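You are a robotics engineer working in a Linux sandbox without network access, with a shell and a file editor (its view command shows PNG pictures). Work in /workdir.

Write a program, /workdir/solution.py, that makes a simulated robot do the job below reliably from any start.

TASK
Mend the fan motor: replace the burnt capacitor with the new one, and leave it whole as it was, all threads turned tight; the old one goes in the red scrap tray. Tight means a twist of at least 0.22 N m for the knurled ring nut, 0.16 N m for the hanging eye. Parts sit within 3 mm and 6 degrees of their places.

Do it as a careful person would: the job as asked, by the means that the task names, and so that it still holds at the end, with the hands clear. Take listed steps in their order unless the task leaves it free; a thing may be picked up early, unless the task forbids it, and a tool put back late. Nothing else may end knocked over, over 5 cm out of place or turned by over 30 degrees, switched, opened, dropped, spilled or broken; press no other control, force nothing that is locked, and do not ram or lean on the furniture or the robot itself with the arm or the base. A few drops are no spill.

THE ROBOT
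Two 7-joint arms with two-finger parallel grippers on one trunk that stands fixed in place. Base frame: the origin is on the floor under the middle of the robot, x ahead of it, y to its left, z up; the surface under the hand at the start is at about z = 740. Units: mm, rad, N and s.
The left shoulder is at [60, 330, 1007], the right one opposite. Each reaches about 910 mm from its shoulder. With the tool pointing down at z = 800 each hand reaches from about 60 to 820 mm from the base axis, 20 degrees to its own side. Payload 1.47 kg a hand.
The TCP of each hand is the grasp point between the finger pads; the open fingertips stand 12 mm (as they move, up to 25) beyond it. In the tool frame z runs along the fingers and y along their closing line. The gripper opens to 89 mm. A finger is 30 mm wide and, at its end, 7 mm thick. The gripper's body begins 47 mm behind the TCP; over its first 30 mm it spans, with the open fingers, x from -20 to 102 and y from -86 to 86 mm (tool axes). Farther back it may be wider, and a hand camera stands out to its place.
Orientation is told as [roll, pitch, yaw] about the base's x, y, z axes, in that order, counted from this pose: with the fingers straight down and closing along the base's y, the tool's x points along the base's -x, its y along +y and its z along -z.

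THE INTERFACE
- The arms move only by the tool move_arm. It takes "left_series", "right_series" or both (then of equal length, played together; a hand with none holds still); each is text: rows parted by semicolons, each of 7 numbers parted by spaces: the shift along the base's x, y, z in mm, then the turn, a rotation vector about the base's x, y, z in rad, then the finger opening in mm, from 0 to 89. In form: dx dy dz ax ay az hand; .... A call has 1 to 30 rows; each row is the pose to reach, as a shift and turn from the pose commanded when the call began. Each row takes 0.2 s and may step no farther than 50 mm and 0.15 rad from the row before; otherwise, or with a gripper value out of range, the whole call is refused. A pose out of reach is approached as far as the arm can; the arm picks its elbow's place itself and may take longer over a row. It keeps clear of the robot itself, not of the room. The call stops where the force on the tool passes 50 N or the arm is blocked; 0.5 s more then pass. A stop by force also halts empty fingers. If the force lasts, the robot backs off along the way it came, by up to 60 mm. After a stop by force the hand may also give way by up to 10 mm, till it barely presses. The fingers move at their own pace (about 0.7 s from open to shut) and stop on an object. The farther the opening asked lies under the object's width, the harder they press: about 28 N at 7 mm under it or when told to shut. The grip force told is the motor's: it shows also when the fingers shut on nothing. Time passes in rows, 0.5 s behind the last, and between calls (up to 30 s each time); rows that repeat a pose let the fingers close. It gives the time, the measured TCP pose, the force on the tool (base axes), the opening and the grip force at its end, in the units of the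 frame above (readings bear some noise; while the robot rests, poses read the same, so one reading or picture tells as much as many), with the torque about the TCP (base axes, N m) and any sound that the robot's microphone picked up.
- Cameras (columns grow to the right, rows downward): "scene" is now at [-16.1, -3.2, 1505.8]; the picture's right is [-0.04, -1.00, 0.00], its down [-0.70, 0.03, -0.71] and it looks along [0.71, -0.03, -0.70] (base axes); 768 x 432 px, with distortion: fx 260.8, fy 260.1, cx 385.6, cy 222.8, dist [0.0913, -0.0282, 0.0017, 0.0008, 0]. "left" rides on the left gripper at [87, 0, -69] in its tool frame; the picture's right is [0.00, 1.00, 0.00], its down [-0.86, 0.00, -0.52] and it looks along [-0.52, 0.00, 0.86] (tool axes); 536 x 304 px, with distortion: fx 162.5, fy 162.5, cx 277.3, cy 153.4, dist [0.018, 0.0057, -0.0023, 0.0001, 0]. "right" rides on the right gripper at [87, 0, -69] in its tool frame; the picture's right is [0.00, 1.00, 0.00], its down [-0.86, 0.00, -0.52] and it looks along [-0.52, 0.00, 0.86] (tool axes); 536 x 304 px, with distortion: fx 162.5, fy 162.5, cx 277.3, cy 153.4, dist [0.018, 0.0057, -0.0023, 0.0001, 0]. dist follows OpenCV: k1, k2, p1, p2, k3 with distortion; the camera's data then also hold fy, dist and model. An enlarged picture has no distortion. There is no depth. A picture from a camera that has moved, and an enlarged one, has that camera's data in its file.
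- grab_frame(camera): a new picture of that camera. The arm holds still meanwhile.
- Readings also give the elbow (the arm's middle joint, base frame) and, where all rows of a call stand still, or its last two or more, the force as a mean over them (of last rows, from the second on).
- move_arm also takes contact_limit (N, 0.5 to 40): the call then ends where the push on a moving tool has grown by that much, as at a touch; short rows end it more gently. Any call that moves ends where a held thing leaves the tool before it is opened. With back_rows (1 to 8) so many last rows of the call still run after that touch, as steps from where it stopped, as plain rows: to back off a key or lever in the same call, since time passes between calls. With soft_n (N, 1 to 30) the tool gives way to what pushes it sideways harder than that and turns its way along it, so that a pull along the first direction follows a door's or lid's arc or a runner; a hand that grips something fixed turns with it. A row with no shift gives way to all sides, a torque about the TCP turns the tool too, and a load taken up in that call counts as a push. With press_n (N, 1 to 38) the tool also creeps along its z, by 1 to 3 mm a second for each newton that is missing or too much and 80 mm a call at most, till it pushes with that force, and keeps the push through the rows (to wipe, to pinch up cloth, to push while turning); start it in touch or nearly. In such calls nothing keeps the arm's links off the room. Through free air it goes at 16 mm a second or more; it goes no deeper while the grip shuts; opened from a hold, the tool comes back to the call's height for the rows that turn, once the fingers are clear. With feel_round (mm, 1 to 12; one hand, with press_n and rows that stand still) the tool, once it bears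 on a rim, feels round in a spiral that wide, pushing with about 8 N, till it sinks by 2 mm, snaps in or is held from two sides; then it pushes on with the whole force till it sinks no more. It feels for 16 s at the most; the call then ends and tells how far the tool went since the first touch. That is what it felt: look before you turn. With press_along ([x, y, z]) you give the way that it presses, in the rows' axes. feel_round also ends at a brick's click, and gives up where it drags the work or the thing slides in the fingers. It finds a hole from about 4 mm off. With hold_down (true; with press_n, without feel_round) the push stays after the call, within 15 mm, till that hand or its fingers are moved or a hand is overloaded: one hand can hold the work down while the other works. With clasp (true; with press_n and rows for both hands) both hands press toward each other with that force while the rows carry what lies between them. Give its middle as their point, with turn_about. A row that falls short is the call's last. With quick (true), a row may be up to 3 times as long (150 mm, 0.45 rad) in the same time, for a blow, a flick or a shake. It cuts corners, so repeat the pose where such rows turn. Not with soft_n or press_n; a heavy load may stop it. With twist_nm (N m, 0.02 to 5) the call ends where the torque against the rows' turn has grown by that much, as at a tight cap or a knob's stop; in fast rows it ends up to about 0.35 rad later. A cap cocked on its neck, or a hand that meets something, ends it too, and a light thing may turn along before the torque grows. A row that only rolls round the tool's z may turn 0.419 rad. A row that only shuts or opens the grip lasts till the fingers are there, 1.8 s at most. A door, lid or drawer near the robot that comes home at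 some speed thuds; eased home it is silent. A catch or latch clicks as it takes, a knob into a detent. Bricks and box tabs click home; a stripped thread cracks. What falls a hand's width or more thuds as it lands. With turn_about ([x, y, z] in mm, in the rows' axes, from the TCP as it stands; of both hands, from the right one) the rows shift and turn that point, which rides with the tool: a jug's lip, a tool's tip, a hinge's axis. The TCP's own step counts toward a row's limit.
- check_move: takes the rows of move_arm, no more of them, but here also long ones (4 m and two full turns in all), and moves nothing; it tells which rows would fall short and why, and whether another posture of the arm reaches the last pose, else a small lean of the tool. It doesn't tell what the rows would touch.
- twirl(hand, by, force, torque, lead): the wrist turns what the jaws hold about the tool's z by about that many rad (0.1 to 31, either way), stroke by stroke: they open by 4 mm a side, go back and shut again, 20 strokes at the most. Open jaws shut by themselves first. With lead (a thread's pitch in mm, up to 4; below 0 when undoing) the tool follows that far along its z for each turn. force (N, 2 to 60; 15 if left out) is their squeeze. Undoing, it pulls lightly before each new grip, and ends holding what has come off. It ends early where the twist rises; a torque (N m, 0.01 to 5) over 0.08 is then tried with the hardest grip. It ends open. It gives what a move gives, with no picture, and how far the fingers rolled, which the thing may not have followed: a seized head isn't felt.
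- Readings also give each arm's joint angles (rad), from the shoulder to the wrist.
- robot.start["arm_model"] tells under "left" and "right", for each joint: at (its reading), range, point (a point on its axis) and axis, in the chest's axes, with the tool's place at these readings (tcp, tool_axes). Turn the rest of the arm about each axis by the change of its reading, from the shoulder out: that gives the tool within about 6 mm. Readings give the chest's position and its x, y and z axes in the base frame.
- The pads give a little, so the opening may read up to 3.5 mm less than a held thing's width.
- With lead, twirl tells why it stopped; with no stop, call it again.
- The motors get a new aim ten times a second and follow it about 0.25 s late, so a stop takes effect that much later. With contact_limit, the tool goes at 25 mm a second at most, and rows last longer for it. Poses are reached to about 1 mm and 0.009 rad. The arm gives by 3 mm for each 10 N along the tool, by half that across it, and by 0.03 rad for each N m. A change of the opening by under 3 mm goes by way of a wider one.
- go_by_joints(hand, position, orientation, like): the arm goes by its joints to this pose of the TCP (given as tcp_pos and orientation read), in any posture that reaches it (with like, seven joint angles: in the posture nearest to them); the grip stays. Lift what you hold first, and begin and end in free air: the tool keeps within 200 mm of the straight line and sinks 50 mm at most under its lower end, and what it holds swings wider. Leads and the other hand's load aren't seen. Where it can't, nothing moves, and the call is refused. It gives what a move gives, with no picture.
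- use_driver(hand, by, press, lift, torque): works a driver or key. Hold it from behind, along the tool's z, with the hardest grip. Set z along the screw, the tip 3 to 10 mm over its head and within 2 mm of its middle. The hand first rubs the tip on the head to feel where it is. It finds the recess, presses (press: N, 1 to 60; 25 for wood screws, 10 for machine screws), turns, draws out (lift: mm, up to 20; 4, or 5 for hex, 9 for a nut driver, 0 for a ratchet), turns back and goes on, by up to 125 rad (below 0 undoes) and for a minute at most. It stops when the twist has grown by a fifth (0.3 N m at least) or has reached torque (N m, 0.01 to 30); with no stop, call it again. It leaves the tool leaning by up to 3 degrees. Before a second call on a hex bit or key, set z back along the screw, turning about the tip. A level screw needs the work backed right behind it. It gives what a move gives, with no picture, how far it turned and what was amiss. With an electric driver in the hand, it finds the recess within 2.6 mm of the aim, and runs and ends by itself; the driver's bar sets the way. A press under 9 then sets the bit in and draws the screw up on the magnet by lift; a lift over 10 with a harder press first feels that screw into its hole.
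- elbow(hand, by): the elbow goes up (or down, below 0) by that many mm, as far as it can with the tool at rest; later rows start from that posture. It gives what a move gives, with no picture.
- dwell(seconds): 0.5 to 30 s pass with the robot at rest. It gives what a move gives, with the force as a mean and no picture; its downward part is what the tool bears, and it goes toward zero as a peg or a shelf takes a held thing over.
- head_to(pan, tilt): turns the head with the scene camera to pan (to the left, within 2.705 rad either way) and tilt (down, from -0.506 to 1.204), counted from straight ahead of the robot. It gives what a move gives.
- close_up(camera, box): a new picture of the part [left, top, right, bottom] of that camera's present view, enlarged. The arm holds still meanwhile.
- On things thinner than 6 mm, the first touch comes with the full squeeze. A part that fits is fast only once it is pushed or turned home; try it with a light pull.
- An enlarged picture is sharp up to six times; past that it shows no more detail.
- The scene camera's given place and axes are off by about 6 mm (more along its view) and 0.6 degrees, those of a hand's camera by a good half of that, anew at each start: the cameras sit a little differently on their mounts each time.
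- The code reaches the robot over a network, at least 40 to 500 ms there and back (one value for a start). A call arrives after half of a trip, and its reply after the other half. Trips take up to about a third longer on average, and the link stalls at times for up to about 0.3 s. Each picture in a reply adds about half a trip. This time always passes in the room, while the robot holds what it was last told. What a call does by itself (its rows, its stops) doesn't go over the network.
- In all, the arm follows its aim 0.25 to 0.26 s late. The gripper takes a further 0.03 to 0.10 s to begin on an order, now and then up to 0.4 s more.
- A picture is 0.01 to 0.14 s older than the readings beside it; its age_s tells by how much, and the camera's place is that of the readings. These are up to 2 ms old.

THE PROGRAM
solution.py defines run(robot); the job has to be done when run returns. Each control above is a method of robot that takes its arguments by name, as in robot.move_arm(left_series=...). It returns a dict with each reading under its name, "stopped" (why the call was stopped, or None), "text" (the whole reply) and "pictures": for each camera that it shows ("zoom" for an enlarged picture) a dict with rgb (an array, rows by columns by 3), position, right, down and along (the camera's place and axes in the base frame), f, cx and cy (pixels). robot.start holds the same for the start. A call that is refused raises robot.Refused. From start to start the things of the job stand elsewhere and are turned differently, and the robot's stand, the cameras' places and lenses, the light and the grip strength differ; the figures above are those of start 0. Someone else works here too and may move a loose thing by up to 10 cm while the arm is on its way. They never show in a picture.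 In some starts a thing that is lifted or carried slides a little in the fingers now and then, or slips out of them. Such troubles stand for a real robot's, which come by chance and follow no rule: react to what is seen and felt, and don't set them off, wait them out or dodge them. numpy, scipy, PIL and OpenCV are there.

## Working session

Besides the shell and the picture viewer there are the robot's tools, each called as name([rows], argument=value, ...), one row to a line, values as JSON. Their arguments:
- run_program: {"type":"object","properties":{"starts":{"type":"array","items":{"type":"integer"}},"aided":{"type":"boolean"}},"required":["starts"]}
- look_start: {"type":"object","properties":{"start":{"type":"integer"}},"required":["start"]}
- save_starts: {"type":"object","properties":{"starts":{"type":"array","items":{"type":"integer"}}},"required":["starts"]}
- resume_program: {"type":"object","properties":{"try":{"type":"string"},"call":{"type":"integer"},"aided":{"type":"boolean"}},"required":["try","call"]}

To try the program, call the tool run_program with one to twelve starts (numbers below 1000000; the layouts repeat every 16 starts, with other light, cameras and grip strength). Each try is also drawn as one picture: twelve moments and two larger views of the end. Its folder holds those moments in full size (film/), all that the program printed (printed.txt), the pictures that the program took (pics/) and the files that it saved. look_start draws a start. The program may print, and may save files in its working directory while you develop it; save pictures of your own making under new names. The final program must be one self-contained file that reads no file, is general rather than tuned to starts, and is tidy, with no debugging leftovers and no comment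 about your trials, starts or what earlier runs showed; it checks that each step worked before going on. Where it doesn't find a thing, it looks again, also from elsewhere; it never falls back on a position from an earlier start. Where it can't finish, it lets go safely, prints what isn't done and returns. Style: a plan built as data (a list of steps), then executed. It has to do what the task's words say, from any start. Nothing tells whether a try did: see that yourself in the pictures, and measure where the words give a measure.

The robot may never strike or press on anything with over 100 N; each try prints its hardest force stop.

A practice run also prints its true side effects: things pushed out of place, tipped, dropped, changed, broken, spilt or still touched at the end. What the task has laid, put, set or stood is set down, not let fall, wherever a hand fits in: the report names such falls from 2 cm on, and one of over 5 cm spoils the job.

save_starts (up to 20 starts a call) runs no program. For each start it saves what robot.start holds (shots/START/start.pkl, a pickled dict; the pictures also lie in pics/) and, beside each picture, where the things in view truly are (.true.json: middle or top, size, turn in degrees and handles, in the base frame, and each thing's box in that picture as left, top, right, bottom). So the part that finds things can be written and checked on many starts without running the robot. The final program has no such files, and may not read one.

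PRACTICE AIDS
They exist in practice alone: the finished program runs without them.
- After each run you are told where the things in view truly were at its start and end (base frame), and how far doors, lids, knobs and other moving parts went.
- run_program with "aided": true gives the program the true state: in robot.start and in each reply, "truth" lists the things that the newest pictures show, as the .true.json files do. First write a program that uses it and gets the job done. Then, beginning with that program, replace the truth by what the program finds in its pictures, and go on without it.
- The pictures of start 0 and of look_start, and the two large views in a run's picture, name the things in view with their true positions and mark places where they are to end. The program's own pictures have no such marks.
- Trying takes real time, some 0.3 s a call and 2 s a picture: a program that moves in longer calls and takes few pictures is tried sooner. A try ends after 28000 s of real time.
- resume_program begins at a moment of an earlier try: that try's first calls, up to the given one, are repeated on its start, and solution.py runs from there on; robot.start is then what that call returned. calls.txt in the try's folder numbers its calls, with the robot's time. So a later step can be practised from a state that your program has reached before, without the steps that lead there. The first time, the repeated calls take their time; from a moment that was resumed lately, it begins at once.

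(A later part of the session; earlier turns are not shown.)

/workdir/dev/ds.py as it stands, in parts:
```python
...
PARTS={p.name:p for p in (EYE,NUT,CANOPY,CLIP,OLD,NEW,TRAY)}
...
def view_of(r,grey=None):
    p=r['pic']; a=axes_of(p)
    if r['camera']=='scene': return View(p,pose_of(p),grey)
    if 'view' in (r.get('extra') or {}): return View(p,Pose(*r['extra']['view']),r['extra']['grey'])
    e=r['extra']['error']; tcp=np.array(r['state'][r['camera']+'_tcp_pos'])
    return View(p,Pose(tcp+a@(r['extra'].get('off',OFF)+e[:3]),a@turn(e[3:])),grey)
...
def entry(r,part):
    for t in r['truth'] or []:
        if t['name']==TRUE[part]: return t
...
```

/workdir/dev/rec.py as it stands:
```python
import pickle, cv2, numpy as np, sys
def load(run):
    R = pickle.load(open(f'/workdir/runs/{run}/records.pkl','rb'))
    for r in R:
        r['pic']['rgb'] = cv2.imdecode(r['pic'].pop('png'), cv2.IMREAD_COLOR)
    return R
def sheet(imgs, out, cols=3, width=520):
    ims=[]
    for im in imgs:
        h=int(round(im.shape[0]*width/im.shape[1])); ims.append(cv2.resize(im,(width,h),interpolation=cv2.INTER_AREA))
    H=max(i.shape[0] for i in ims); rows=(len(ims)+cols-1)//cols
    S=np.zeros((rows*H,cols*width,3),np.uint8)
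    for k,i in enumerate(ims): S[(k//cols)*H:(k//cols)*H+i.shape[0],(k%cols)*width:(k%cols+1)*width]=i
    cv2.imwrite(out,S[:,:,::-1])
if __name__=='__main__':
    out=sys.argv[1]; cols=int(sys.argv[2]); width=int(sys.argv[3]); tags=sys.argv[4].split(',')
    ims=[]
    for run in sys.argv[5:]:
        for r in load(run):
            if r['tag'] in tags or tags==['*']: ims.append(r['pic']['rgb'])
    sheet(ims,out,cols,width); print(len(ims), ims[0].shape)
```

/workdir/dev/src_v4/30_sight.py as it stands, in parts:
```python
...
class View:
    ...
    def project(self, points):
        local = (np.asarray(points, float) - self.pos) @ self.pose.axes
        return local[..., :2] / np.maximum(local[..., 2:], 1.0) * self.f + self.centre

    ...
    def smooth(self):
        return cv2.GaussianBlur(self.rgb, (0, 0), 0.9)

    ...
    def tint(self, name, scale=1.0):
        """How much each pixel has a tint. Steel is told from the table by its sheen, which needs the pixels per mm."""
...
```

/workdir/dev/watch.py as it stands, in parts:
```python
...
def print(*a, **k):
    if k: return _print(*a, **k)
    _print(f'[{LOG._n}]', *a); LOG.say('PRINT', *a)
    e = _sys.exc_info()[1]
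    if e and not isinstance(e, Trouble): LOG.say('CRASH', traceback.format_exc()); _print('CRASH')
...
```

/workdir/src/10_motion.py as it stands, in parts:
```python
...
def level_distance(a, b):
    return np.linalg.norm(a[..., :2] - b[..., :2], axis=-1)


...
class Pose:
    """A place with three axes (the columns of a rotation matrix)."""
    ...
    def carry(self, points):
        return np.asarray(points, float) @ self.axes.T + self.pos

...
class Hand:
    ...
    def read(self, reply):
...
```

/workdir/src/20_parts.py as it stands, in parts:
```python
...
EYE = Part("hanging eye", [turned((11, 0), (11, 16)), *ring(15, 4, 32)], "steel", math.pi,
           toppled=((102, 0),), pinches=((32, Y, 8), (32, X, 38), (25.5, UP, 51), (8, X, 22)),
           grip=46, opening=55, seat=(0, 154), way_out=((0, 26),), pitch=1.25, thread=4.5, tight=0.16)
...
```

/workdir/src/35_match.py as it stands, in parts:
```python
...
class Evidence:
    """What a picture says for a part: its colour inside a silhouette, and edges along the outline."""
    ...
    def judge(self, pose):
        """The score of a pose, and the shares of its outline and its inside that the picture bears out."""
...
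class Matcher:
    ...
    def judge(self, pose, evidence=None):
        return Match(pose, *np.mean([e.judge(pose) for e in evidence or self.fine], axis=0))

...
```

View /tmp/a.png

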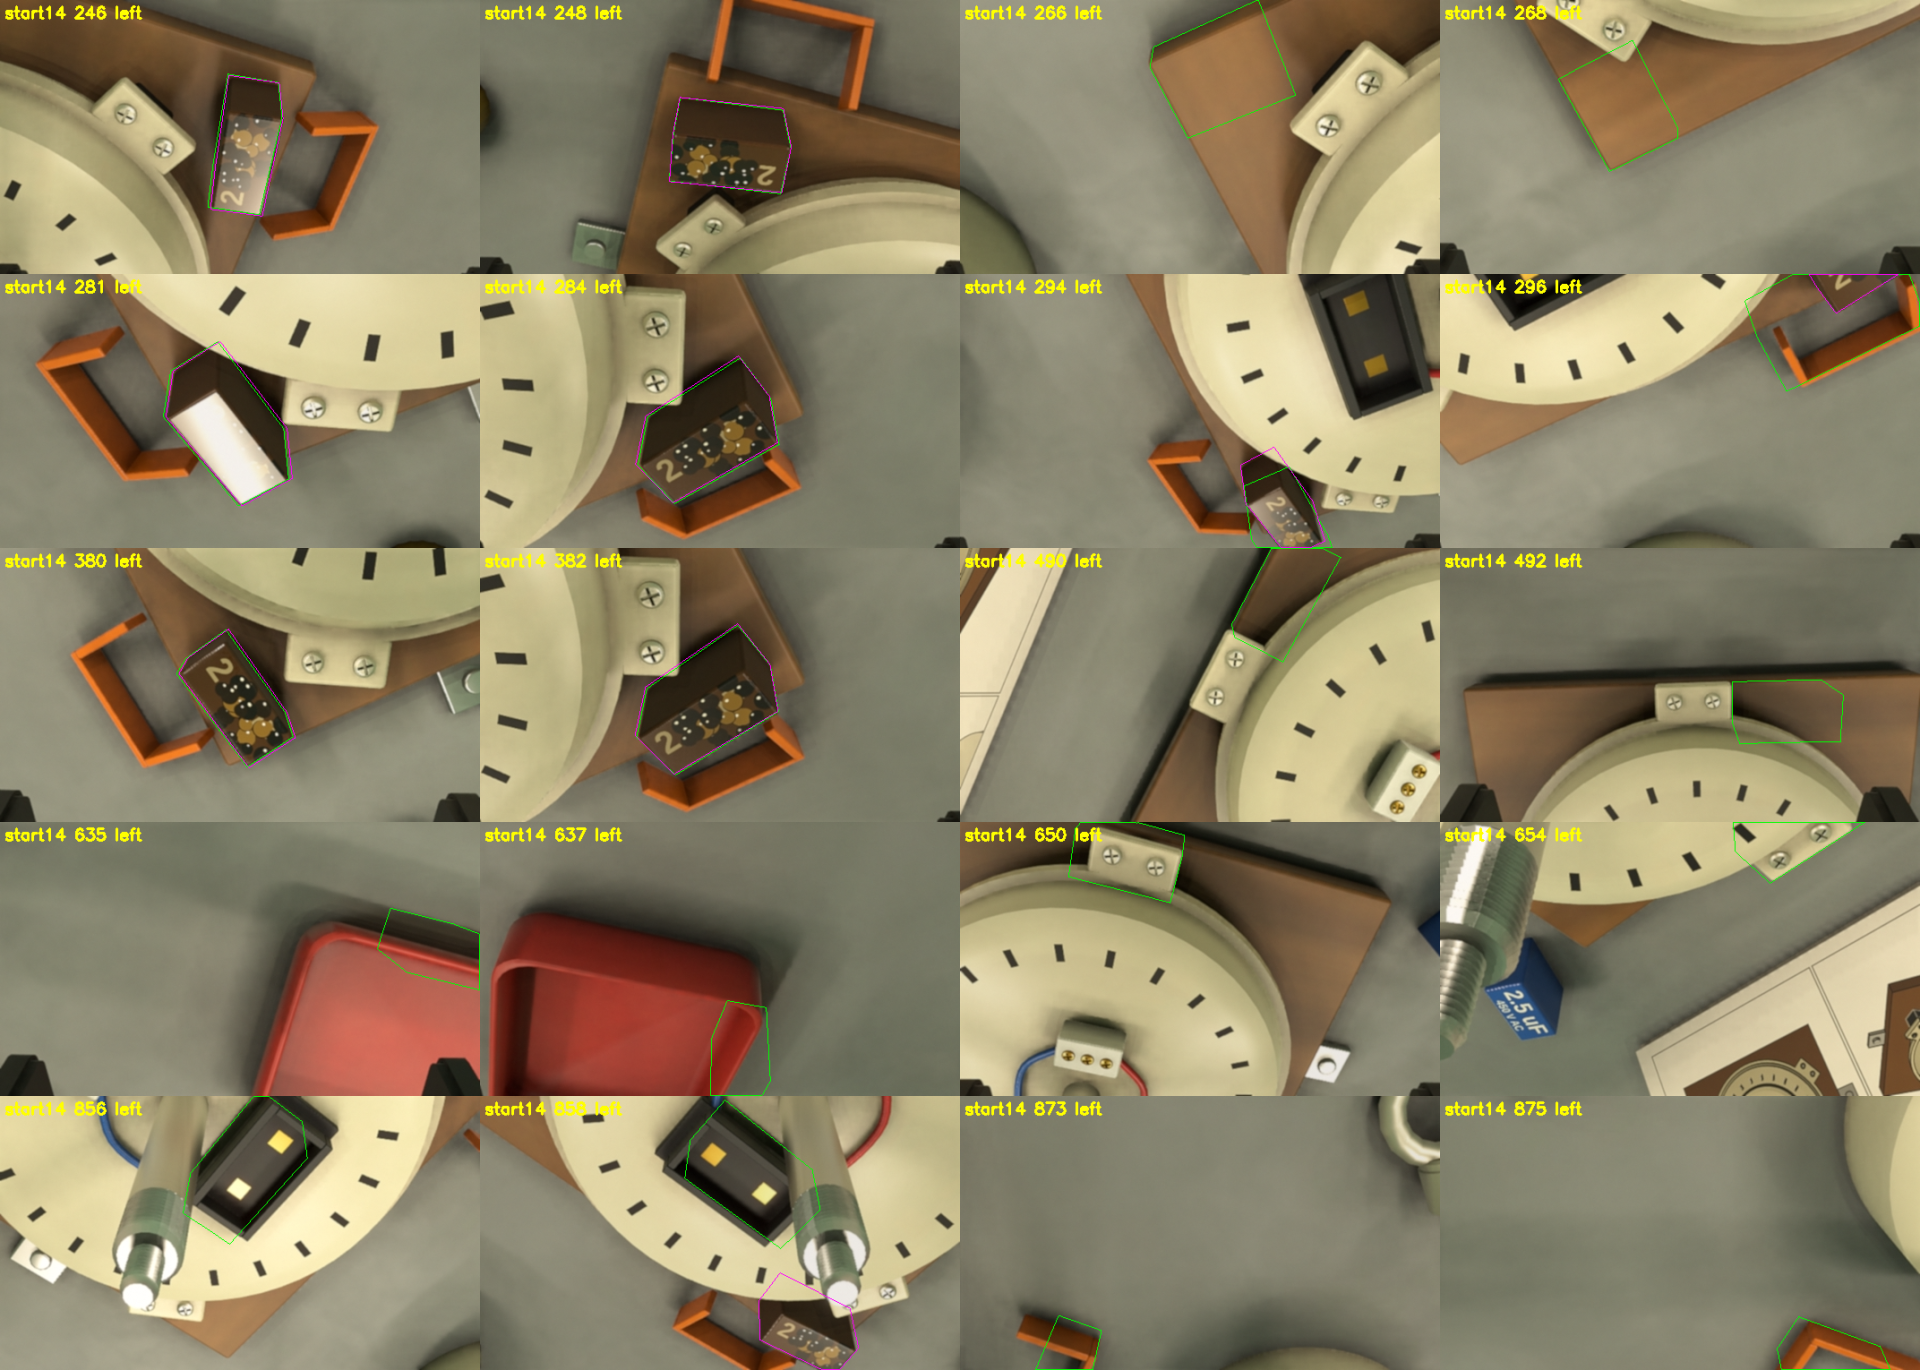

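```bash
cd /workdir && cat > dev/blend.py <<'E'
exec(open('/workdir/dev/ds.py').read())
from multiprocessing import Pool
import os
def one(run):
    try: R=load(run)
    except Exception: return []
    out=[]
    for i,r in enumerate(R):
        e=r.get('extra') or {}
        if 'part' in e and 'pose' in e and e['part']!='scrap tray':
            part=PARTS[e['part']]; views=[view_of(q) for q in R[i-e['n']+1:i+1]][::-1]
            near=np.array(e['places'][0])+part.middle; pose=Pose(*e['pose']); mid=pose.carry(part.middle)
            ev=[Evidence(v,part,near) for v in views]
            s,o,f=np.mean([x.judge(pose) for x in ev],axis=0)
            if not(o>0.3 and f>0.3 and o+f>1.0): continue
            t=entry(r,part); err=99 if not t else np.abs(mid-t['centre']).max()
            if t and part is EYE and t.get('tilt'): err=max(0,np.linalg.norm(mid-t['centre'])-27)
            bl=[]
            for x in ev:
                outside=np.ones(x.tint.shape,np.uint8)
                cv2.fillConvexPoly(outside,cv2.convexHull(np.int32(x.view.project(pose.carry(part.points)))),0)
                away=cv2.distanceTransform(outside,cv2.DIST_L2,5)/x.scale; ringm=(away>2)&(away<7)
                light=np.log(x.view.smooth.max(2)+4); ins=light[outside==0]
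                if not ringm.any() or not ins.size: bl.append([1]*5); continue
                tt=x.tint[ringm]>0.75
                bl.append([tt.mean()]+[(tt&(light[ringm]<np.percentile(ins,p)+d)).mean() for p,d in ((50,0.2),(50,0.3),(30,0.3),(30,0.4))])
            out.append((run,r['n'],part.name,e['n'],err,level_distance(mid,near),s,o,f,*np.mean(bl,0)))
    return out
runs=[os.path.basename(p) for p in sorted(glob.glob('/workdir/runs/0[34]*_start*')) if os.path.exists(p+'/records.pkl') and os.path.basename(p)[:3] in ('030','031','032','033','034','040','044')]
with Pool(2) as p: res=sum(p.map(one,runs),[])
pickle.dump(res,open('/tmp/blend.pkl','wb')); print(len(runs),len(res))
E
timeout 560 python3 dev/blend.py; cat > /tmp/t.py <<'E'
import pickle,numpy as np
res=pickle.load(open('/tmp/blend.pkl','rb'))
for name in sorted({r[2] for r in res}):
    rs=[r for r in res if r[2]==name and r[5]<20 and r[7]>0.38 and r[7]+r[8]>1.05]
    T=[r for r in rs if r[4]<8]; F=[r for r in rs if r[4]>25]
    print(name,'true',len(T),'false',len(F),[(sum(r[7]<=r[9+k]+0.2 for r in T),sum(r[7]>r[9+k]+0.2 for r in F)) for k in range(5)])
E
python3 /tmp/t.py
```

```text
48 1000
burnt capacitor true 151 false 11 [(np.int64(19), np.int64(2)), (np.int64(3), np.int64(2)), (np.int64(4), np.int64(2)), (np.int64(0), np.int64(2)), (np.int64(0), np.int64(2))]
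canopy true 90 false 0 [(np.int64(1), 0), (np.int64(1), 0), (np.int64(1), 0), (np.int64(1), 0), (np.int64(1), 0)]
clip true 112 false 0 [(np.int64(0), 0), (np.int64(0), 0), (np.int64(0), 0), (np.int64(0), 0), (np.int64(0), 0)]
hanging eye true 112 false 0 [(np.int64(1), 0), (np.int64(1), 0), (np.int64(1), 0), (np.int64(0), 0), (np.int64(0), 0)]
new capacitor true 152 false 0 [(np.int64(0), 0), (np.int64(0), 0), (np.int64(0), 0), (np.int64(0), 0), (np.int64(0), 0)]
ring nut true 99 false 2 [(np.int64(0), np.int64(2)), (np.int64(0), np.int64(2)), (np.int64(0), np.int64(2)), (np.int64(0), np.int64(2)), (np.int64(0), np.int64(2))]
```

```bash
cd /workdir; ls; wc -l src/*.py; cat build.sh; ls runs | tail -15
```

```text
build.sh
dev
pics
runs
shots
solution.py
src
start0
  289 src/10_motion.py
  143 src/20_parts.py
  175 src/30_sight.py
  156 src/35_match.py
  153 src/40_bench.py
   85 src/50_mover.py
  192 src/55_finder.py
  226 src/60_handler.py
  220 src/70_job.py
   48 src/80_plan.py
 1687 total
#!/bin/bash
# build.sh [dev files...]: concatenates the sources and the given dev files into solution.py
cd /workdir; cat src/*.py "$@" > solution.py; python3 -m pyflakes solution.py 2>/dev/null | grep -v "LOG\|redefinition"; python3 -c "import ast;ast.parse(open('solution.py').read())"; wc -l solution.py
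043_start3
043_start4
043_start5
044_start1
044_start10
044_start13
044_start14
044_start18
044_start22
044_start3
044_start31
044_start33
044_start7
044_start8
044_start9
```

```bash
cd /workdir; cat src/35_match.py
```

```text
# ---------------------------------------------------------------- fitting shapes to pictures

FREE = np.diag([1, 1, 1, 0.04, 0.04, 0.04])  # steps of a pose: a shift, and a turn about the part's middle
ON_TABLE, SPIN = FREE[[0, 1, 5]], FREE[[5]]


@dataclass(frozen=True)
class Match:
    pose: Pose
    score: float
    outline: float  # the share of the outline that lies on edges
    fill: float     # the share of the inside that has the part's colour

    def beats(self, other, margin):
        return self.score > other.score + margin * abs(other.score)


class Evidence:
    """What a picture says for a part: its colour inside a silhouette, and edges along the outline."""
    PAD = 200

    def __init__(self, view, part, near):
        self.view, self.part = view, part
        self.scale = view.f / np.linalg.norm(near - view.pos)
        self.size = self.scale * part.size
        steep, cosine, sine = view.slopes
        faint = max(0.008, 3 * np.percentile(steep, 30))
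        ridge = (steep / cv2.dilate(steep, square(2))) ** 2 * steep ** 2 / (steep ** 2 + faint ** 2)
        black = view.tint("black")
        seen = 1 - cv2.erode(black, square(1))
        self.tint = tint = view.tint(part.tint, self.scale)
        self.marks = np.zeros_like(tint)
        if part is NEW:
            self.marks = cv2.morphologyEx(tint, cv2.MORPH_BLACKHAT, square(3.5 * self.scale))
        if part is OLD:  # its top is mottled rather than brown
            mottled = cv2.morphologyEx(ramp(steep, 0.012, 0.03), cv2.MORPH_CLOSE, square(3 * self.scale))
            tint = np.maximum(tint, 0.7 * view.tint("warm") * cv2.morphologyEx(mottled, cv2.MORPH_OPEN, square(4 * self.scale)))
        if part is NUT:  # its glare tells nothing either way
            tint = np.maximum(tint, view.tint("white") / 2)
        colour = (2 * (tint + self.marks) - 1) * (1 - black)
        layers = np.dstack([colour, ridge * cosine * seen, ridge * sine * seen, seen])
        self.layers = np.pad(layers.astype(np.float32), ((self.PAD,) * 2, (self.PAD,) * 2, (0, 0)))

    def template(self, pose):
        """The silhouette's corner in the layers, and the weights of its pixels."""
        outlines = [self.view.project(pose.carry(piece)) for piece in self.part.pieces]
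        corner = np.floor(np.vstack(outlines).min(0)).astype(int) - 3
        size = np.minimum(np.ceil(np.vstack(outlines).max(0)).astype(int) + 4 - corner, 600)
        mask = np.zeros(size[::-1] * 3, np.uint8)
        for outline in outlines:
            cv2.fillConvexPoly(mask, cv2.convexHull(np.int32(((outline - corner) * 3 + 1) * 8)), 255, shift=3)
        mask = cv2.GaussianBlur(cv2.resize(mask, tuple(size), interpolation=cv2.INTER_AREA) / np.float32(255), (3, 3), 0.6)
        dx, dy = cv2.Sobel(mask, -1, 1, 0) / 8, cv2.Sobel(mask, -1, 0, 1) / 8
        steep = np.hypot(dx, dy) + 1e-6
        edge = np.dstack([(dx * dx - dy * dy) / steep, 2 * dx * dy / steep, -0.2 * steep]) / np.float32(1.5 * self.size)
        return corner + self.PAD, np.dstack([mask / np.float32(self.size ** 2), edge])

    def window(self, corner, size):
        if (corner < 0).any() or (corner + size > self.layers.shape[1::-1]).any():
            return np.zeros((*size[::-1], 4), np.float32)
        return self.layers[corner[1]:corner[1] + size[1], corner[0]:corner[0] + size[0]]

    def judge(self, pose):
        """The score of a pose, and the shares of its outline and its inside that the picture bears out."""
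        corner, weights = self.template(pose)
        layers = self.window(corner, np.array(weights.shape[1::-1]))
        colour, cosine, sine, length = np.einsum("ijk,ijk->k", layers, weights)
        area = np.einsum("ij,ij", layers[..., 3], weights[..., 0])
        length = min(length, 0.5 * weights[..., 3].sum())
        return colour + cosine + sine + length, (cosine + sine) / (-3 * length), (1 + colour / max(area, 1e-6)) / 2

    def markings(self, pose):
        """How well the marks on the new capacitor fit a pose."""
        for side, z, marks in MARKINGS:
            facing = side * pose.axes[:, 2] @ unit(self.view.pos - pose.carry(z * UP))
            if facing > 0.15:
                return facing * sum(sign * self.view.sample(self.marks, pose.carry(twin_patches(x, y, z))).mean()
                                    for sign, x, y in marks)
        return 0.0

    def blending(self, pose):
        """The share of the picture close round a pose that has the part's colour too."""
        outside = np.ones(self.tint.shape, np.uint8)
        cv2.fillConvexPoly(outside, cv2.convexHull(np.int32(self.view.project(pose.carry(self.part.points)))), 0)
        away = cv2.distanceTransform(outside, cv2.DIST_L2, 5) / self.scale
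        surroundings = self.tint[(away > 2) & (away < 7)]
        return np.mean(surroundings > 0.75) if surroundings.size else 1.0

    def slide(self, pose, reach):
        """Slides a pose on its level to where it fits best."""
        corner, weights = self.template(pose)
        span = min(int(reach * self.scale) + 1, self.PAD // 2)
        layers = self.window(corner - span, np.array(weights.shape[1::-1]) + 2 * span)
        shift = np.array(cv2.minMaxLoc(cv2.matchTemplate(layers, weights, cv2.TM_CCORR))[3]) - span
        middle = pose.carry(self.part.middle)
        return pose.shifted(self.view.on_level(self.view.project(middle) + shift, middle[2]) - middle)


class Matcher:
    """Fits a part to one or more pictures."""

    def __init__(self, views, part, near):
        self.views, self.part = views, part
        self.fine = [Evidence(view, part, near) for view in views]
        self.coarse = [Evidence(e.view.shrunk(min(1.0, 40 / e.size)), part, near) for e in self.fine]

    def judge(self, pose, evidence=None):
        return Match(pose, *np.mean([e.judge(pose) for e in evidence or self.fine], axis=0))

    def convinces(self, match):
        blending = np.mean([evidence.blending(match.pose) for evidence in self.fine])
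        return match.outline > max(0.38, blending + 0.2) and match.fill > 0.3 and match.outline + match.fill > 1.05

    def climb(self, pose, moves, evidence):
        """The best match near a pose, by the allowed moves."""
        middle = pose.carry(self.part.middle)

        def moved(x):
            shift, swing = np.split(x @ moves * 2.5 / evidence[0].scale, 2)
            return Pose(middle + shift + turn(swing) @ (pose.pos - middle), turn(swing) @ pose.axes)
        simplex = np.vstack([np.zeros(len(moves)), np.eye(len(moves))]) - 1 / (len(moves) + 1)
        best = minimize(lambda x: 0.001 * x @ x - self.judge(moved(x), evidence).score, simplex[0], method="Nelder-Mead",
                        options=dict(initial_simplex=simplex, xatol=0.08, fatol=1.0, maxfev=15 * len(moves) ** 2))
        return self.judge(moved(best.x), evidence)

    def fit(self, guesses, reach, moves=ON_TABLE):
        """The best match, from coarse to fine, starting from several guesses."""
        def best(matches, count):
            return sorted(matches, key=lambda match: -match.score)[:count]
        guesses = [self.coarse[0].slide(guess, reach) if reach else guess for guess in guesses]
        matches = best((self.judge(guess, self.coarse) for guess in guesses), 6)
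        matches = best((self.climb(match.pose, moves, self.coarse) for match in matches), 3)
        return best((self.climb(match.pose, moves, self.fine) for match in matches), 1)[0]

    def fit_resting(self, places, known):
        """The best match of the part resting near one of the places: upright, toppled, or else leaning on something.

        A single picture tells poorly on which side and how high a part lies, so what is known of that then holds.
        """
        guesses = [pose for place in places for pose in self.part.ways_to_rest(np.array(place))]
        if known and len(self.views) == 1:
            guesses = [pose for pose in guesses if self.part.rests_alike(pose, known)] or guesses
        groups = [pose for pose in guesses if pose.stands], [pose for pose in guesses if not pose.stands]
        matches = [self.fit(group, 35) for group in groups if group]
        match = matches[-1] if matches[-1].beats(matches[0], 0.1) else matches[0]
        if len(self.views) > 1 and (len(places) > 1 or not self.convinces(match)):
            leaning = self.climb(match.pose, FREE, self.fine)
            match = leaning if leaning.beats(match, 0.2) else match
        return self.read_markings(match) if self.part is NEW else match

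    def read_markings(self, match):
        """Of the four poses that give the new capacitor the same silhouette, the one that its markings bear out."""
        poses = [match.pose, *(match.pose @ self.part.half_turn(axis) for axis in (X, Y, UP))]
        return self.judge(max(poses, key=lambda pose: sum(evidence.markings(pose) for evidence in self.fine)))
```

```bash
cd /workdir; cat src/10_motion.py src/20_parts.py
```

```text
"""Replaces the burnt capacitor of a fan motor and puts the motor together again.

The plan at the end of the file lists the steps. Units are mm, rad and N, in the robot's base frame.
"""
import itertools
import math
from dataclasses import dataclass, replace
from functools import cache, cached_property

import cv2
import numpy as np
from scipy.optimize import least_squares, minimize
from scipy.spatial.transform import Rotation

X, Y, UP = np.eye(3)
TOOL_DOWN = np.diag([-1.0, 1.0, -1.0])
ROUND = math.pi / 12
SWINGS = sorted(np.arange(-6, 6) * 2 * ROUND, key=abs)
ROLL_LIMIT = 2.75  # of the wrist, to either side
ARM_LENGTH = 643.0  # from the shoulder to the wrist, nearly stretched


class Trouble(Exception):
    """A step did not work out."""


class Dropped(Trouble):
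    """A part has left the fingers."""

    def __init__(self, part, pose):
        super().__init__(f"the {part.name} slipped out of the fingers")
        self.part, self.pose = part, pose


# ---------------------------------------------------------------- geometry

def wrap(angle):
    return (angle + math.pi) % (2 * math.pi) - math.pi


def turn(vector):
    return Rotation.from_rotvec(vector).as_matrix()


def turn_vector(axes):
    return Rotation.from_matrix(axes).as_rotvec()


def turn_between(start, end):
    """The shortest turn from one direction to another."""
    return Rotation.align_vectors([end], [start])[0].as_rotvec()


def rot_z(angle):
    return turn([0.0, 0.0, angle])


def rot_y(angle):
    return turn([0.0, angle, 0.0])


def unit(vector):
    return np.asarray(vector, float) / np.linalg.norm(vector)


def level_distance(a, b):
    return np.linalg.norm(a[..., :2] - b[..., :2], axis=-1)


@dataclass(frozen=True, eq=False)
class Pose:
    """A place with three axes (the columns of a rotation matrix)."""
    pos: np.ndarray
    axes: np.ndarray

    def __matmul__(self, other):
        return Pose(self.carry(other.pos), self.axes @ other.axes)

    def inverse(self):
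        return Pose(-self.axes.T @ self.pos, self.axes.T)

    def carry(self, points):
        return np.asarray(points, float) @ self.axes.T + self.pos

    def shifted(self, delta):
        return Pose(self.pos + delta, self.axes)

    def spun(self, angle):
        return Pose(self.pos, rot_z(angle) @ self.axes)

    @property
    def yaw(self):
        return math.atan2(-self.axes[0, 1], self.axes[1, 1])

    @property
    def stands(self):
        return self.axes[2, 2] > 0.99


def upright(pos, yaw=0.0):
    return Pose(np.array(pos, float), rot_z(yaw))


def tool_pose(pos, yaw, lean=0.0):
    """The tool pointing down, turned by yaw; a positive lean raises the camera side."""
    return Pose(np.array(pos, float), rot_z(yaw) @ rot_y(lean) @ TOOL_DOWN)


# ---------------------------------------------------------------- the arms

def fingertip(opening):
    """How far the fingertips stand beyond the TCP at an opening."""
    return float(np.interp(opening, [0, 10, 25, 40, 55, 70, 89], [24.3, 25.2, 25.3, 24.2, 22.1, 18.9, 12.5]))


@cache
def hand_points(*openings):
    """Points on the outline of the fingers, the gripper's body and the wrist, in the tool frame."""
    fingers = [(x, side * (opening / 2 + out), fingertip(opening) - back)
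               for opening in openings for x in (-15, -5, 5, 15) for side in (-1, 1)
               for out, back in ((0, 0), (8, 0), (17, 18), (26, 33), (34, 48))]
    body = [(x, y, -47) for x in (-20, 0, 20) for y in np.linspace(-86, 86, 9)]
    camera = [(x, y, z) for x in (40, 60, 80, 102) for y in (-40, -20, 0, 20, 40) for z in (-47, -90)]
    wrist = [(r * math.cos(a), r * math.sin(a), z) for r, z in ((52, -100), (62, -170), (62, -250))
             for a in np.arange(16) * math.pi / 8]
    return np.array(fingers + body + camera + wrist, float)


class Hand:
    """One arm: its latest readings, its moves and what it holds."""

    def __init__(self, robot, side):
        self.robot, self.side = robot, side
        self.sign = 1.0 if side == "left" else -1.0
        self.shoulder = np.array([60.0, 330.0 * self.sign, 1007.0])
        self.load, self.hold, self.load_width = None, None, 0.0
        self.snapped = False  # whether a catch was heard since the last grip
        self.missed = []      # poses that the arm did not get to
        self.read(robot.start)
        self.grip = min(self.opening, 89.0)

    def read(self, reply):
        side = self.side
        self.pos = np.array(reply[side + "_tcp_pos"], float)
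        self.pose = Pose(self.pos, Rotation.from_euler("xyz", reply[side + "_orientation"]).as_matrix() @ TOOL_DOWN)
        self.opening = reply[side + "_opening"]
        self.twist = reply[side + "_ft_torque"][2]
        self.joints = reply[side + "_joint angles"]
        self.wrist_roll = self.sign * self.joints[6]
        self.stopped = reply["stopped"]
        self.snapped |= "snap" in reply["text"]

    def bearing(self, pos):
        return math.atan2(pos[1] - self.shoulder[1], pos[0] - self.shoulder[0])

    def roll_for(self, pose):
        """The wrist's roll at a pose: 0 with the camera facing away from the shoulder."""
        return wrap(pose.yaw - self.bearing(pose.pos) - math.pi + 0.25 * self.sign) - 0.25 * self.sign

    def swing_to(self, goal):
        """The turn about the vertical that takes the tool to a pose with the wrist within its range."""
        roll = self.wrist_roll + wrap(self.roll_for(self.pose) - self.wrist_roll)
        return self.roll_for(goal) - roll + wrap(self.bearing(goal.pos) - self.bearing(self.pos))

    def stretch_for(self, pose):
        """The distance from the shoulder to the wrist joint at a pose."""
        wrist = pose.carry([0, 0, -247]) - self.shoulder
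        along = wrist @ pose.axes[:, 2]
        return math.hypot(along, np.linalg.norm(wrist - along * pose.axes[:, 2]) - 76)

    def reaches(self, pose):
        if any(level_distance(pose.pos, miss.pos) < 40 and np.abs(pose.axes - miss.axes).max() < 0.2 for miss in self.missed):
            return False
        body = pose.carry([0, 0, -60])
        if level_distance(body, self.shoulder) < 175 or level_distance(body, self.shoulder * [1, -1, 1]) < 290:
            return False
        least = 100 if pose.axes[2, 2] < -0.99 else 210
        return least < self.stretch_for(pose) < ARM_LENGTH - 13 and -3.15 < self.sign * self.roll_for(pose) < 2.6

    def drawn_in(self, pose):
        """A pose, shifted toward the shoulder as far as it lies out of reach."""
        return pose.shifted(max(self.stretch_for(pose) - ARM_LENGTH, 0) * 1.15 * unit((self.shoulder - pose.pos) * [1, 1, 0]))

    def expect(self, goal):
        """Checks that the tool is about at a pose."""
        if np.linalg.norm(goal.pos - self.pos) > 12 or np.abs(goal.axes - self.pose.axes).max() > 0.1:
            self.missed.append(goal)
            raise Trouble(f"the {self.side} hand did not get to its goal")

    def rest_pose(self):
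        pos = self.shoulder + [210, 210 * self.sign, 143]
        return tool_pose(pos, self.bearing(pos) + math.pi + np.clip(self.wrist_roll, -2.0, 2.0))

    def outline(self):
        """Points on the hand and on what it holds, in the tool frame."""
        points = hand_points(round(self.opening), round(self.opening if self.load else self.grip))
        return np.vstack([points, self.hold.carry(self.load.points)]) if self.load else points

    def order(self, control, **arguments):
        try:
            self.read(control(**arguments))
        except self.robot.Refused as refusal:
            raise Trouble(f"a move of the {self.side} arm was refused: {refusal}")

    def play(self, rows, **options):
        text = "; ".join(" ".join(f"{value:.4f}" for value in [*row, self.grip]) for row in rows)
        self.order(self.robot.move_arm, **{self.side + "_series": text}, **options)
        if self.load and self.opening < max(0.5 * self.load_width, self.load_width - 9):
            part, self.load = self.load, None
            self.set_grip(self.load_width + 12)  # the fingers may have shut on something else
            raise Dropped(part, self.pose @ self.hold)

    def stay(self, rows=1, **options):
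        self.play([[0.0] * 6] * rows, **options)

    def set_grip(self, opening):
        self.grip = opening
        self.stay()

    def shift(self, delta, step=40.0, **options):
        count = min(max(1, math.ceil(np.linalg.norm(delta) / step)), 30)
        self.play([[*(delta * k / count), 0, 0, 0] for k in range(1, count + 1)], **options)

    def roll(self, angle, rise=0.0, step=0.41, rest=0, **options):
        count = max(1, math.ceil(abs(angle) / step))
        rows = [[0, 0, rise * k / count, 0, 0, angle * k / count] for k in range(1, count + 1)]
        self.play(rows + rows[-1:] * rest, **options)

    def way_to(self, goal, swing):
        """The straight way to a pose, rolling by about the swing, as a function of 0..1; and the angle turned."""
        start = self.pose
        tilt = turn_between(start.axes[:, 2], goal.axes[:, 2])
        swing += wrap(-turn_vector(start.axes.T @ turn(-tilt) @ goal.axes)[2] - swing)

        def way(t):
            return Pose(start.pos + t * (goal.pos - start.pos), turn(tilt * t) @ start.axes @ rot_z(-swing * t))
        return way, abs(swing) + np.linalg.norm(tilt)

    def go(self, goal, swing=0.0, step=45.0, **options):
        """Moves straight to a pose; tells whether it got there."""
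        for _ in range(4):
            way, angle = self.way_to(goal, swing)
            count = max(1, math.ceil(np.linalg.norm(goal.pos - self.pos) / step), math.ceil(angle / 0.14))
            poses = [way(k / count) for k in range(1, min(count, 20 if angle > 2.8 else 30) + 1)]
            self.play([[*(p.pos - self.pos), *turn_vector(p.axes @ self.pose.axes.T)] for p in poses], **options)
            if self.stopped or len(poses) == count and np.linalg.norm(goal.pos - self.pos) < 8:
                return not self.stopped
            swing *= 1 - len(poses) / count
        return False

    def retire(self):
        """From high up, goes by the joints to the resting place and into the arm's plain posture."""
        rest = self.rest_pose()
        posture = [-self.sign * self.bearing(rest.pos), -0.6, 0.0, 2.0, 0.0, 1.7, self.sign * self.roll_for(rest)]
        self.order(self.robot.go_by_joints, hand=self.side, position=rest.pos.tolist(), orientation=[0.0, 0.0, rest.yaw], like=posture)
        self.expect(rest)

    def unwind(self):
        """The arm can wind itself into a posture that leads nowhere, with the elbow or the wrist turned over."""
        _, pitch, swivel, _, twist, bend, _ = self.joints
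        if abs(swivel) > 1.7 or abs(math.sin(pitch) * math.sin(swivel)) > 0.75 or bend < 0 and abs(twist) > 1.3:
            rest = self.rest_pose().pos
            self.go(self.drawn_in(self.pose.shifted((rest[2] - self.pos[2]) * UP)), step=20)
            if self.pos[2] < rest[2] - 70:
                self.go(Pose(rest, self.pose.axes), step=20, contact_limit=10)
            if self.pos[2] < rest[2] - 170:
                raise Trouble(f"the {self.side} arm cannot rise")
            self.retire()

    def settle(self, goal, within=0.5, tries=3):
        """Takes out the small error that a move leaves."""
        self.expect(goal)
        for _ in range(tries):
            error, twist = goal.pos - self.pos, turn_vector(goal.axes @ self.pose.axes.T)
            if np.abs(error / [1, 1, 1.5]).max() < within and np.abs(twist).max() < 0.012:
                break
            self.play([[*(0.8 * error), *(0.8 * twist)]])

    def lower(self, depth, force=4.0):
        """Goes down till something is felt; tells whether it was."""
        end = self.pos[2] - depth
        self.shift(-depth * UP, step=2.5, contact_limit=force)
        return bool(self.stopped) or self.pos[2] > end + 3

    def comes_up(self):
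        """Tries a light pull; tells whether the held part follows."""
        height = self.pos[2]
        self.shift(6 * UP, step=2, contact_limit=6)
        return self.pos[2] > height + 3


# ---------------------------------------------------------------- the things

def block(x, y, z):
    return np.array(list(itertools.product(x, y, z)), float)


def turned(*profile):
    """A round body about z, from (radius, height) pairs."""
    angles = np.arange(32) * math.pi / 16
    return np.array([(r * math.cos(a), r * math.sin(a), z) for r, z in profile for a in angles])


def ring(radius, wire, height):
    """A ring in the x-z plane, as a chain of convex pieces."""
    section = turned((wire, 0.0))[::2] + [radius, 0, 0]
    sections = [section @ rot_y(a).T + height * UP for a in np.arange(17) * math.pi / 8]
    return [np.vstack(pair) for pair in zip(sections, sections[1:])]


@cache
def twin_patches(x, y, z):
    return block(np.linspace(*x, 6), np.outer((-1, 1), np.linspace(*y, 8)).ravel(), (z,))[None]


def ball(middle, radius):
    return np.asarray(middle) + radius * np.vstack([np.eye(3), -np.eye(3)])


def diameters(height, width):
    return tuple((height, rot_z(angle) @ Y, width) for angle in np.arange(12) * math.pi / 12)


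@dataclass(frozen=True, eq=False)
class Part:
    """A loose thing. Its frame: origin in the middle of its foot, z up, y along the fingers' closing line."""
    name: str
    pieces: list         # its shape, as convex clouds of points
    tint: str
    period: float        # the turn about z after which it is the same again
    toppled: tuple = ()  # the turns about x and y (degrees) by which it can lie otherwise than upright
    pinches: tuple = ()  # where fingers can hold it: height, closing line, width; the first is used on the motor
    grip: float = 0.0    # on the motor: the TCP over its foot,
    opening: float = 0.0  # and the opening of the fingers round it
    seat: tuple = ()     # its foot on the motor: from the shaft, and over the table
    way_out: tuple = ()  # from the seat: toward the shoulder, and up
    push: float = 5.0    # the force that brings it down there
    pitch: float = 0.0   # of its thread,
    thread: float = 0.0  # and how far over the seat that begins
    tight: float = 0.0   # N m

    @cached_property
    def points(self):
        return np.vstack(self.pieces)

    @cached_property
    def height(self):
        return self.points[:, 2].max()

    @cached_property
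    def middle(self):
        return self.height / 2 * UP

    @cached_property
    def radius(self):
        return np.linalg.norm(self.points - self.middle, axis=1).max()

    @cached_property
    def size(self):
        return np.prod(np.ptp(self.points, axis=0)) ** (1 / 3)

    @property
    def width(self):
        return self.pinches[0][2]

    def resting(self, axes, place):
        """Its pose with these axes when it rests with its middle over a place."""
        return Pose(place - [*(axes @ self.middle)[:2], (self.points @ axes[2]).min()], axes)

    def half_turn(self, axis):
        """Half a turn about its middle, as a pose in its own frame."""
        return Pose(self.middle - turn(math.pi * axis) @ self.middle, turn(math.pi * axis))

    def nearest_alike(self, pose, known):
        """Of the poses that look the same as a pose, the one most like a known pose."""
        if not known or self.period != ROUND:
            return pose
        axis = pose.axes[:, 2]
        if self is NUT and axis @ known.axes[:, 2] < 0:
            axis = -axis
        axes = turn(turn_between(known.axes[:, 2], axis)) @ known.axes
        return Pose(pose.carry(self.middle) - axes @ self.middle, axes)

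    def rests_alike(self, pose, other):
        """Whether it lies on the same kind of side and as high in two poses."""
        return abs(pose.axes[2] @ other.axes[2]) > 0.9 and abs(pose.carry(self.middle)[2] - other.carry(self.middle)[2]) < 3

    def ways_to_rest(self, place):
        """Poses in which it may rest at a place, in steps of 15 degrees."""
        poses = [self.resting(rot_z(yaw), place) for yaw in np.arange(0, self.period - 0.01, ROUND)]
        for angles in self.toppled:
            axes = turn(np.radians([*angles, 0]))
            poses += [self.resting(rot_z(yaw) @ axes, place) for yaw in np.arange(24) * ROUND]
        return poses


CAPACITOR = dict(pieces=[block((-9, 9), (-19, 19), (0, 28))],
                 toppled=((0, 90), (90, 0)), pinches=((16, Y, 38), (16, X, 18), (14, UP, 28)),
                 grip=35, opening=54, seat=(-31, 66), way_out=((0, 24),), push=18.0)
EYE = Part("hanging eye", [turned((11, 0), (11, 16)), *ring(15, 4, 32)], "steel", math.pi,
           toppled=((102, 0),), pinches=((32, Y, 8), (32, X, 38), (25.5, UP, 51), (8, X, 22)),
           grip=46, opening=55, seat=(0, 154), way_out=((0, 26),), pitch=1.25, thread=4.5, tight=0.16)
NUT = Part("ring nut", [turned((18, 0), (18, 12))], "brass", ROUND,
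           toppled=((0, 90),), pinches=diameters(6, 36) + ((6, UP, 12),),
           grip=25.7, opening=52, seat=(0, 138), way_out=((0, 42),), pitch=1.5, thread=9.0, tight=0.22)
CANOPY = Part("canopy", [turned((59.5, 0), (59.5, 28), (52, 44), (20, 58)), turned((19.75, 50), (19.75, 76))], "cream", ROUND,
              toppled=((0, 135), (0, 180)), pinches=diameters(70, 39.5),
              grip=83, opening=58, seat=(0, 62), way_out=((0, 50), (30, 88), (32, 120)))
CLIP = Part("clip", [block((-6, 6), (-26, 26), (29, 32)), block((-6, 6), (-26, -23.3), (0, 32)),
                     block((-6, 6), (23.3, 26), (0, 32))], "orange", math.pi,
            toppled=((0, 90), (0, 180), (90, 0)), pinches=((20, Y, 52), (30, X, 12)),
            grip=36, opening=66, seat=(-31, 66), way_out=((0, 42),), push=18.0)
OLD = Part("burnt capacitor", tint="burnt", period=math.pi, **CAPACITOR)
NEW = Part("new capacitor", tint="blue", period=2 * math.pi, **CAPACITOR)
TRAY = Part("scrap tray", [block((-47, 47), (-62, 62), (0, 4)),
                           *(block((45 * side, 50 * side), (-60, 60), (2, 30)) for side in (-1, 1)),
                           *(block((-45, 45), (60 * side, 65 * side), (2, 30)) for side in (-1, 1))], "red", math.pi)

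# The new capacitor has two lines of print on top and two contacts underneath. For each of these faces: the way it
# looks, its height, and its patches that are marked (1) or blank (-1), as ranges of x and of y to either side.
MARKINGS = [(1, 28, [(1, (0, 6), (0, 6)), (1, (2, 6), (12, 15.5)), (-1, (-6, -2), (12, 15.5))]),
            (-1, 0, [(1, (-1.5, 1.5), (8.5, 11.5)), (-1, (-6, 6), (0, 5)), (-1, (4.5, 7), (7, 15)), (-1, (-7, -4.5), (7, 15))])]

BOARD_HEIGHT, HOUSING_HEIGHT, TRAY_FLOOR = 13.0, 62.0, 4.0
BOARD = [block((-100, 100), (-110, 110), (0, BOARD_HEIGHT)), block((-12, 12), (-128, 128), (0, 8))]
HOUSING = [turned((91, 0), (91, HOUSING_HEIGHT)),
           *(block((80, 110), (-17, 17), (0, 34)) @ rot_z(k * 2 * math.pi / 3) for k in range(3))]
FITTINGS = [turned((9, 0), (9, 168)), block((-44, -18), (-23, 23), (0, 74))]  # the shaft and the socket
CANOPY_ASLANT = CANOPY.resting(rot_y(math.pi / 4), np.array([33.5, 0, HOUSING_HEIGHT]))  # leaning on the shaft's tip
CANOPY_ON_SIDE, RIM = math.radians(135), 5.8  # its tilt when it lies; the opening of fingers shut on its rim
VENT_COUNT, VENT_RADIUS = 24, 67.5
LEAFLET_SLOPE, LEAFLET_HEIGHT = 2.8, 270.0
```

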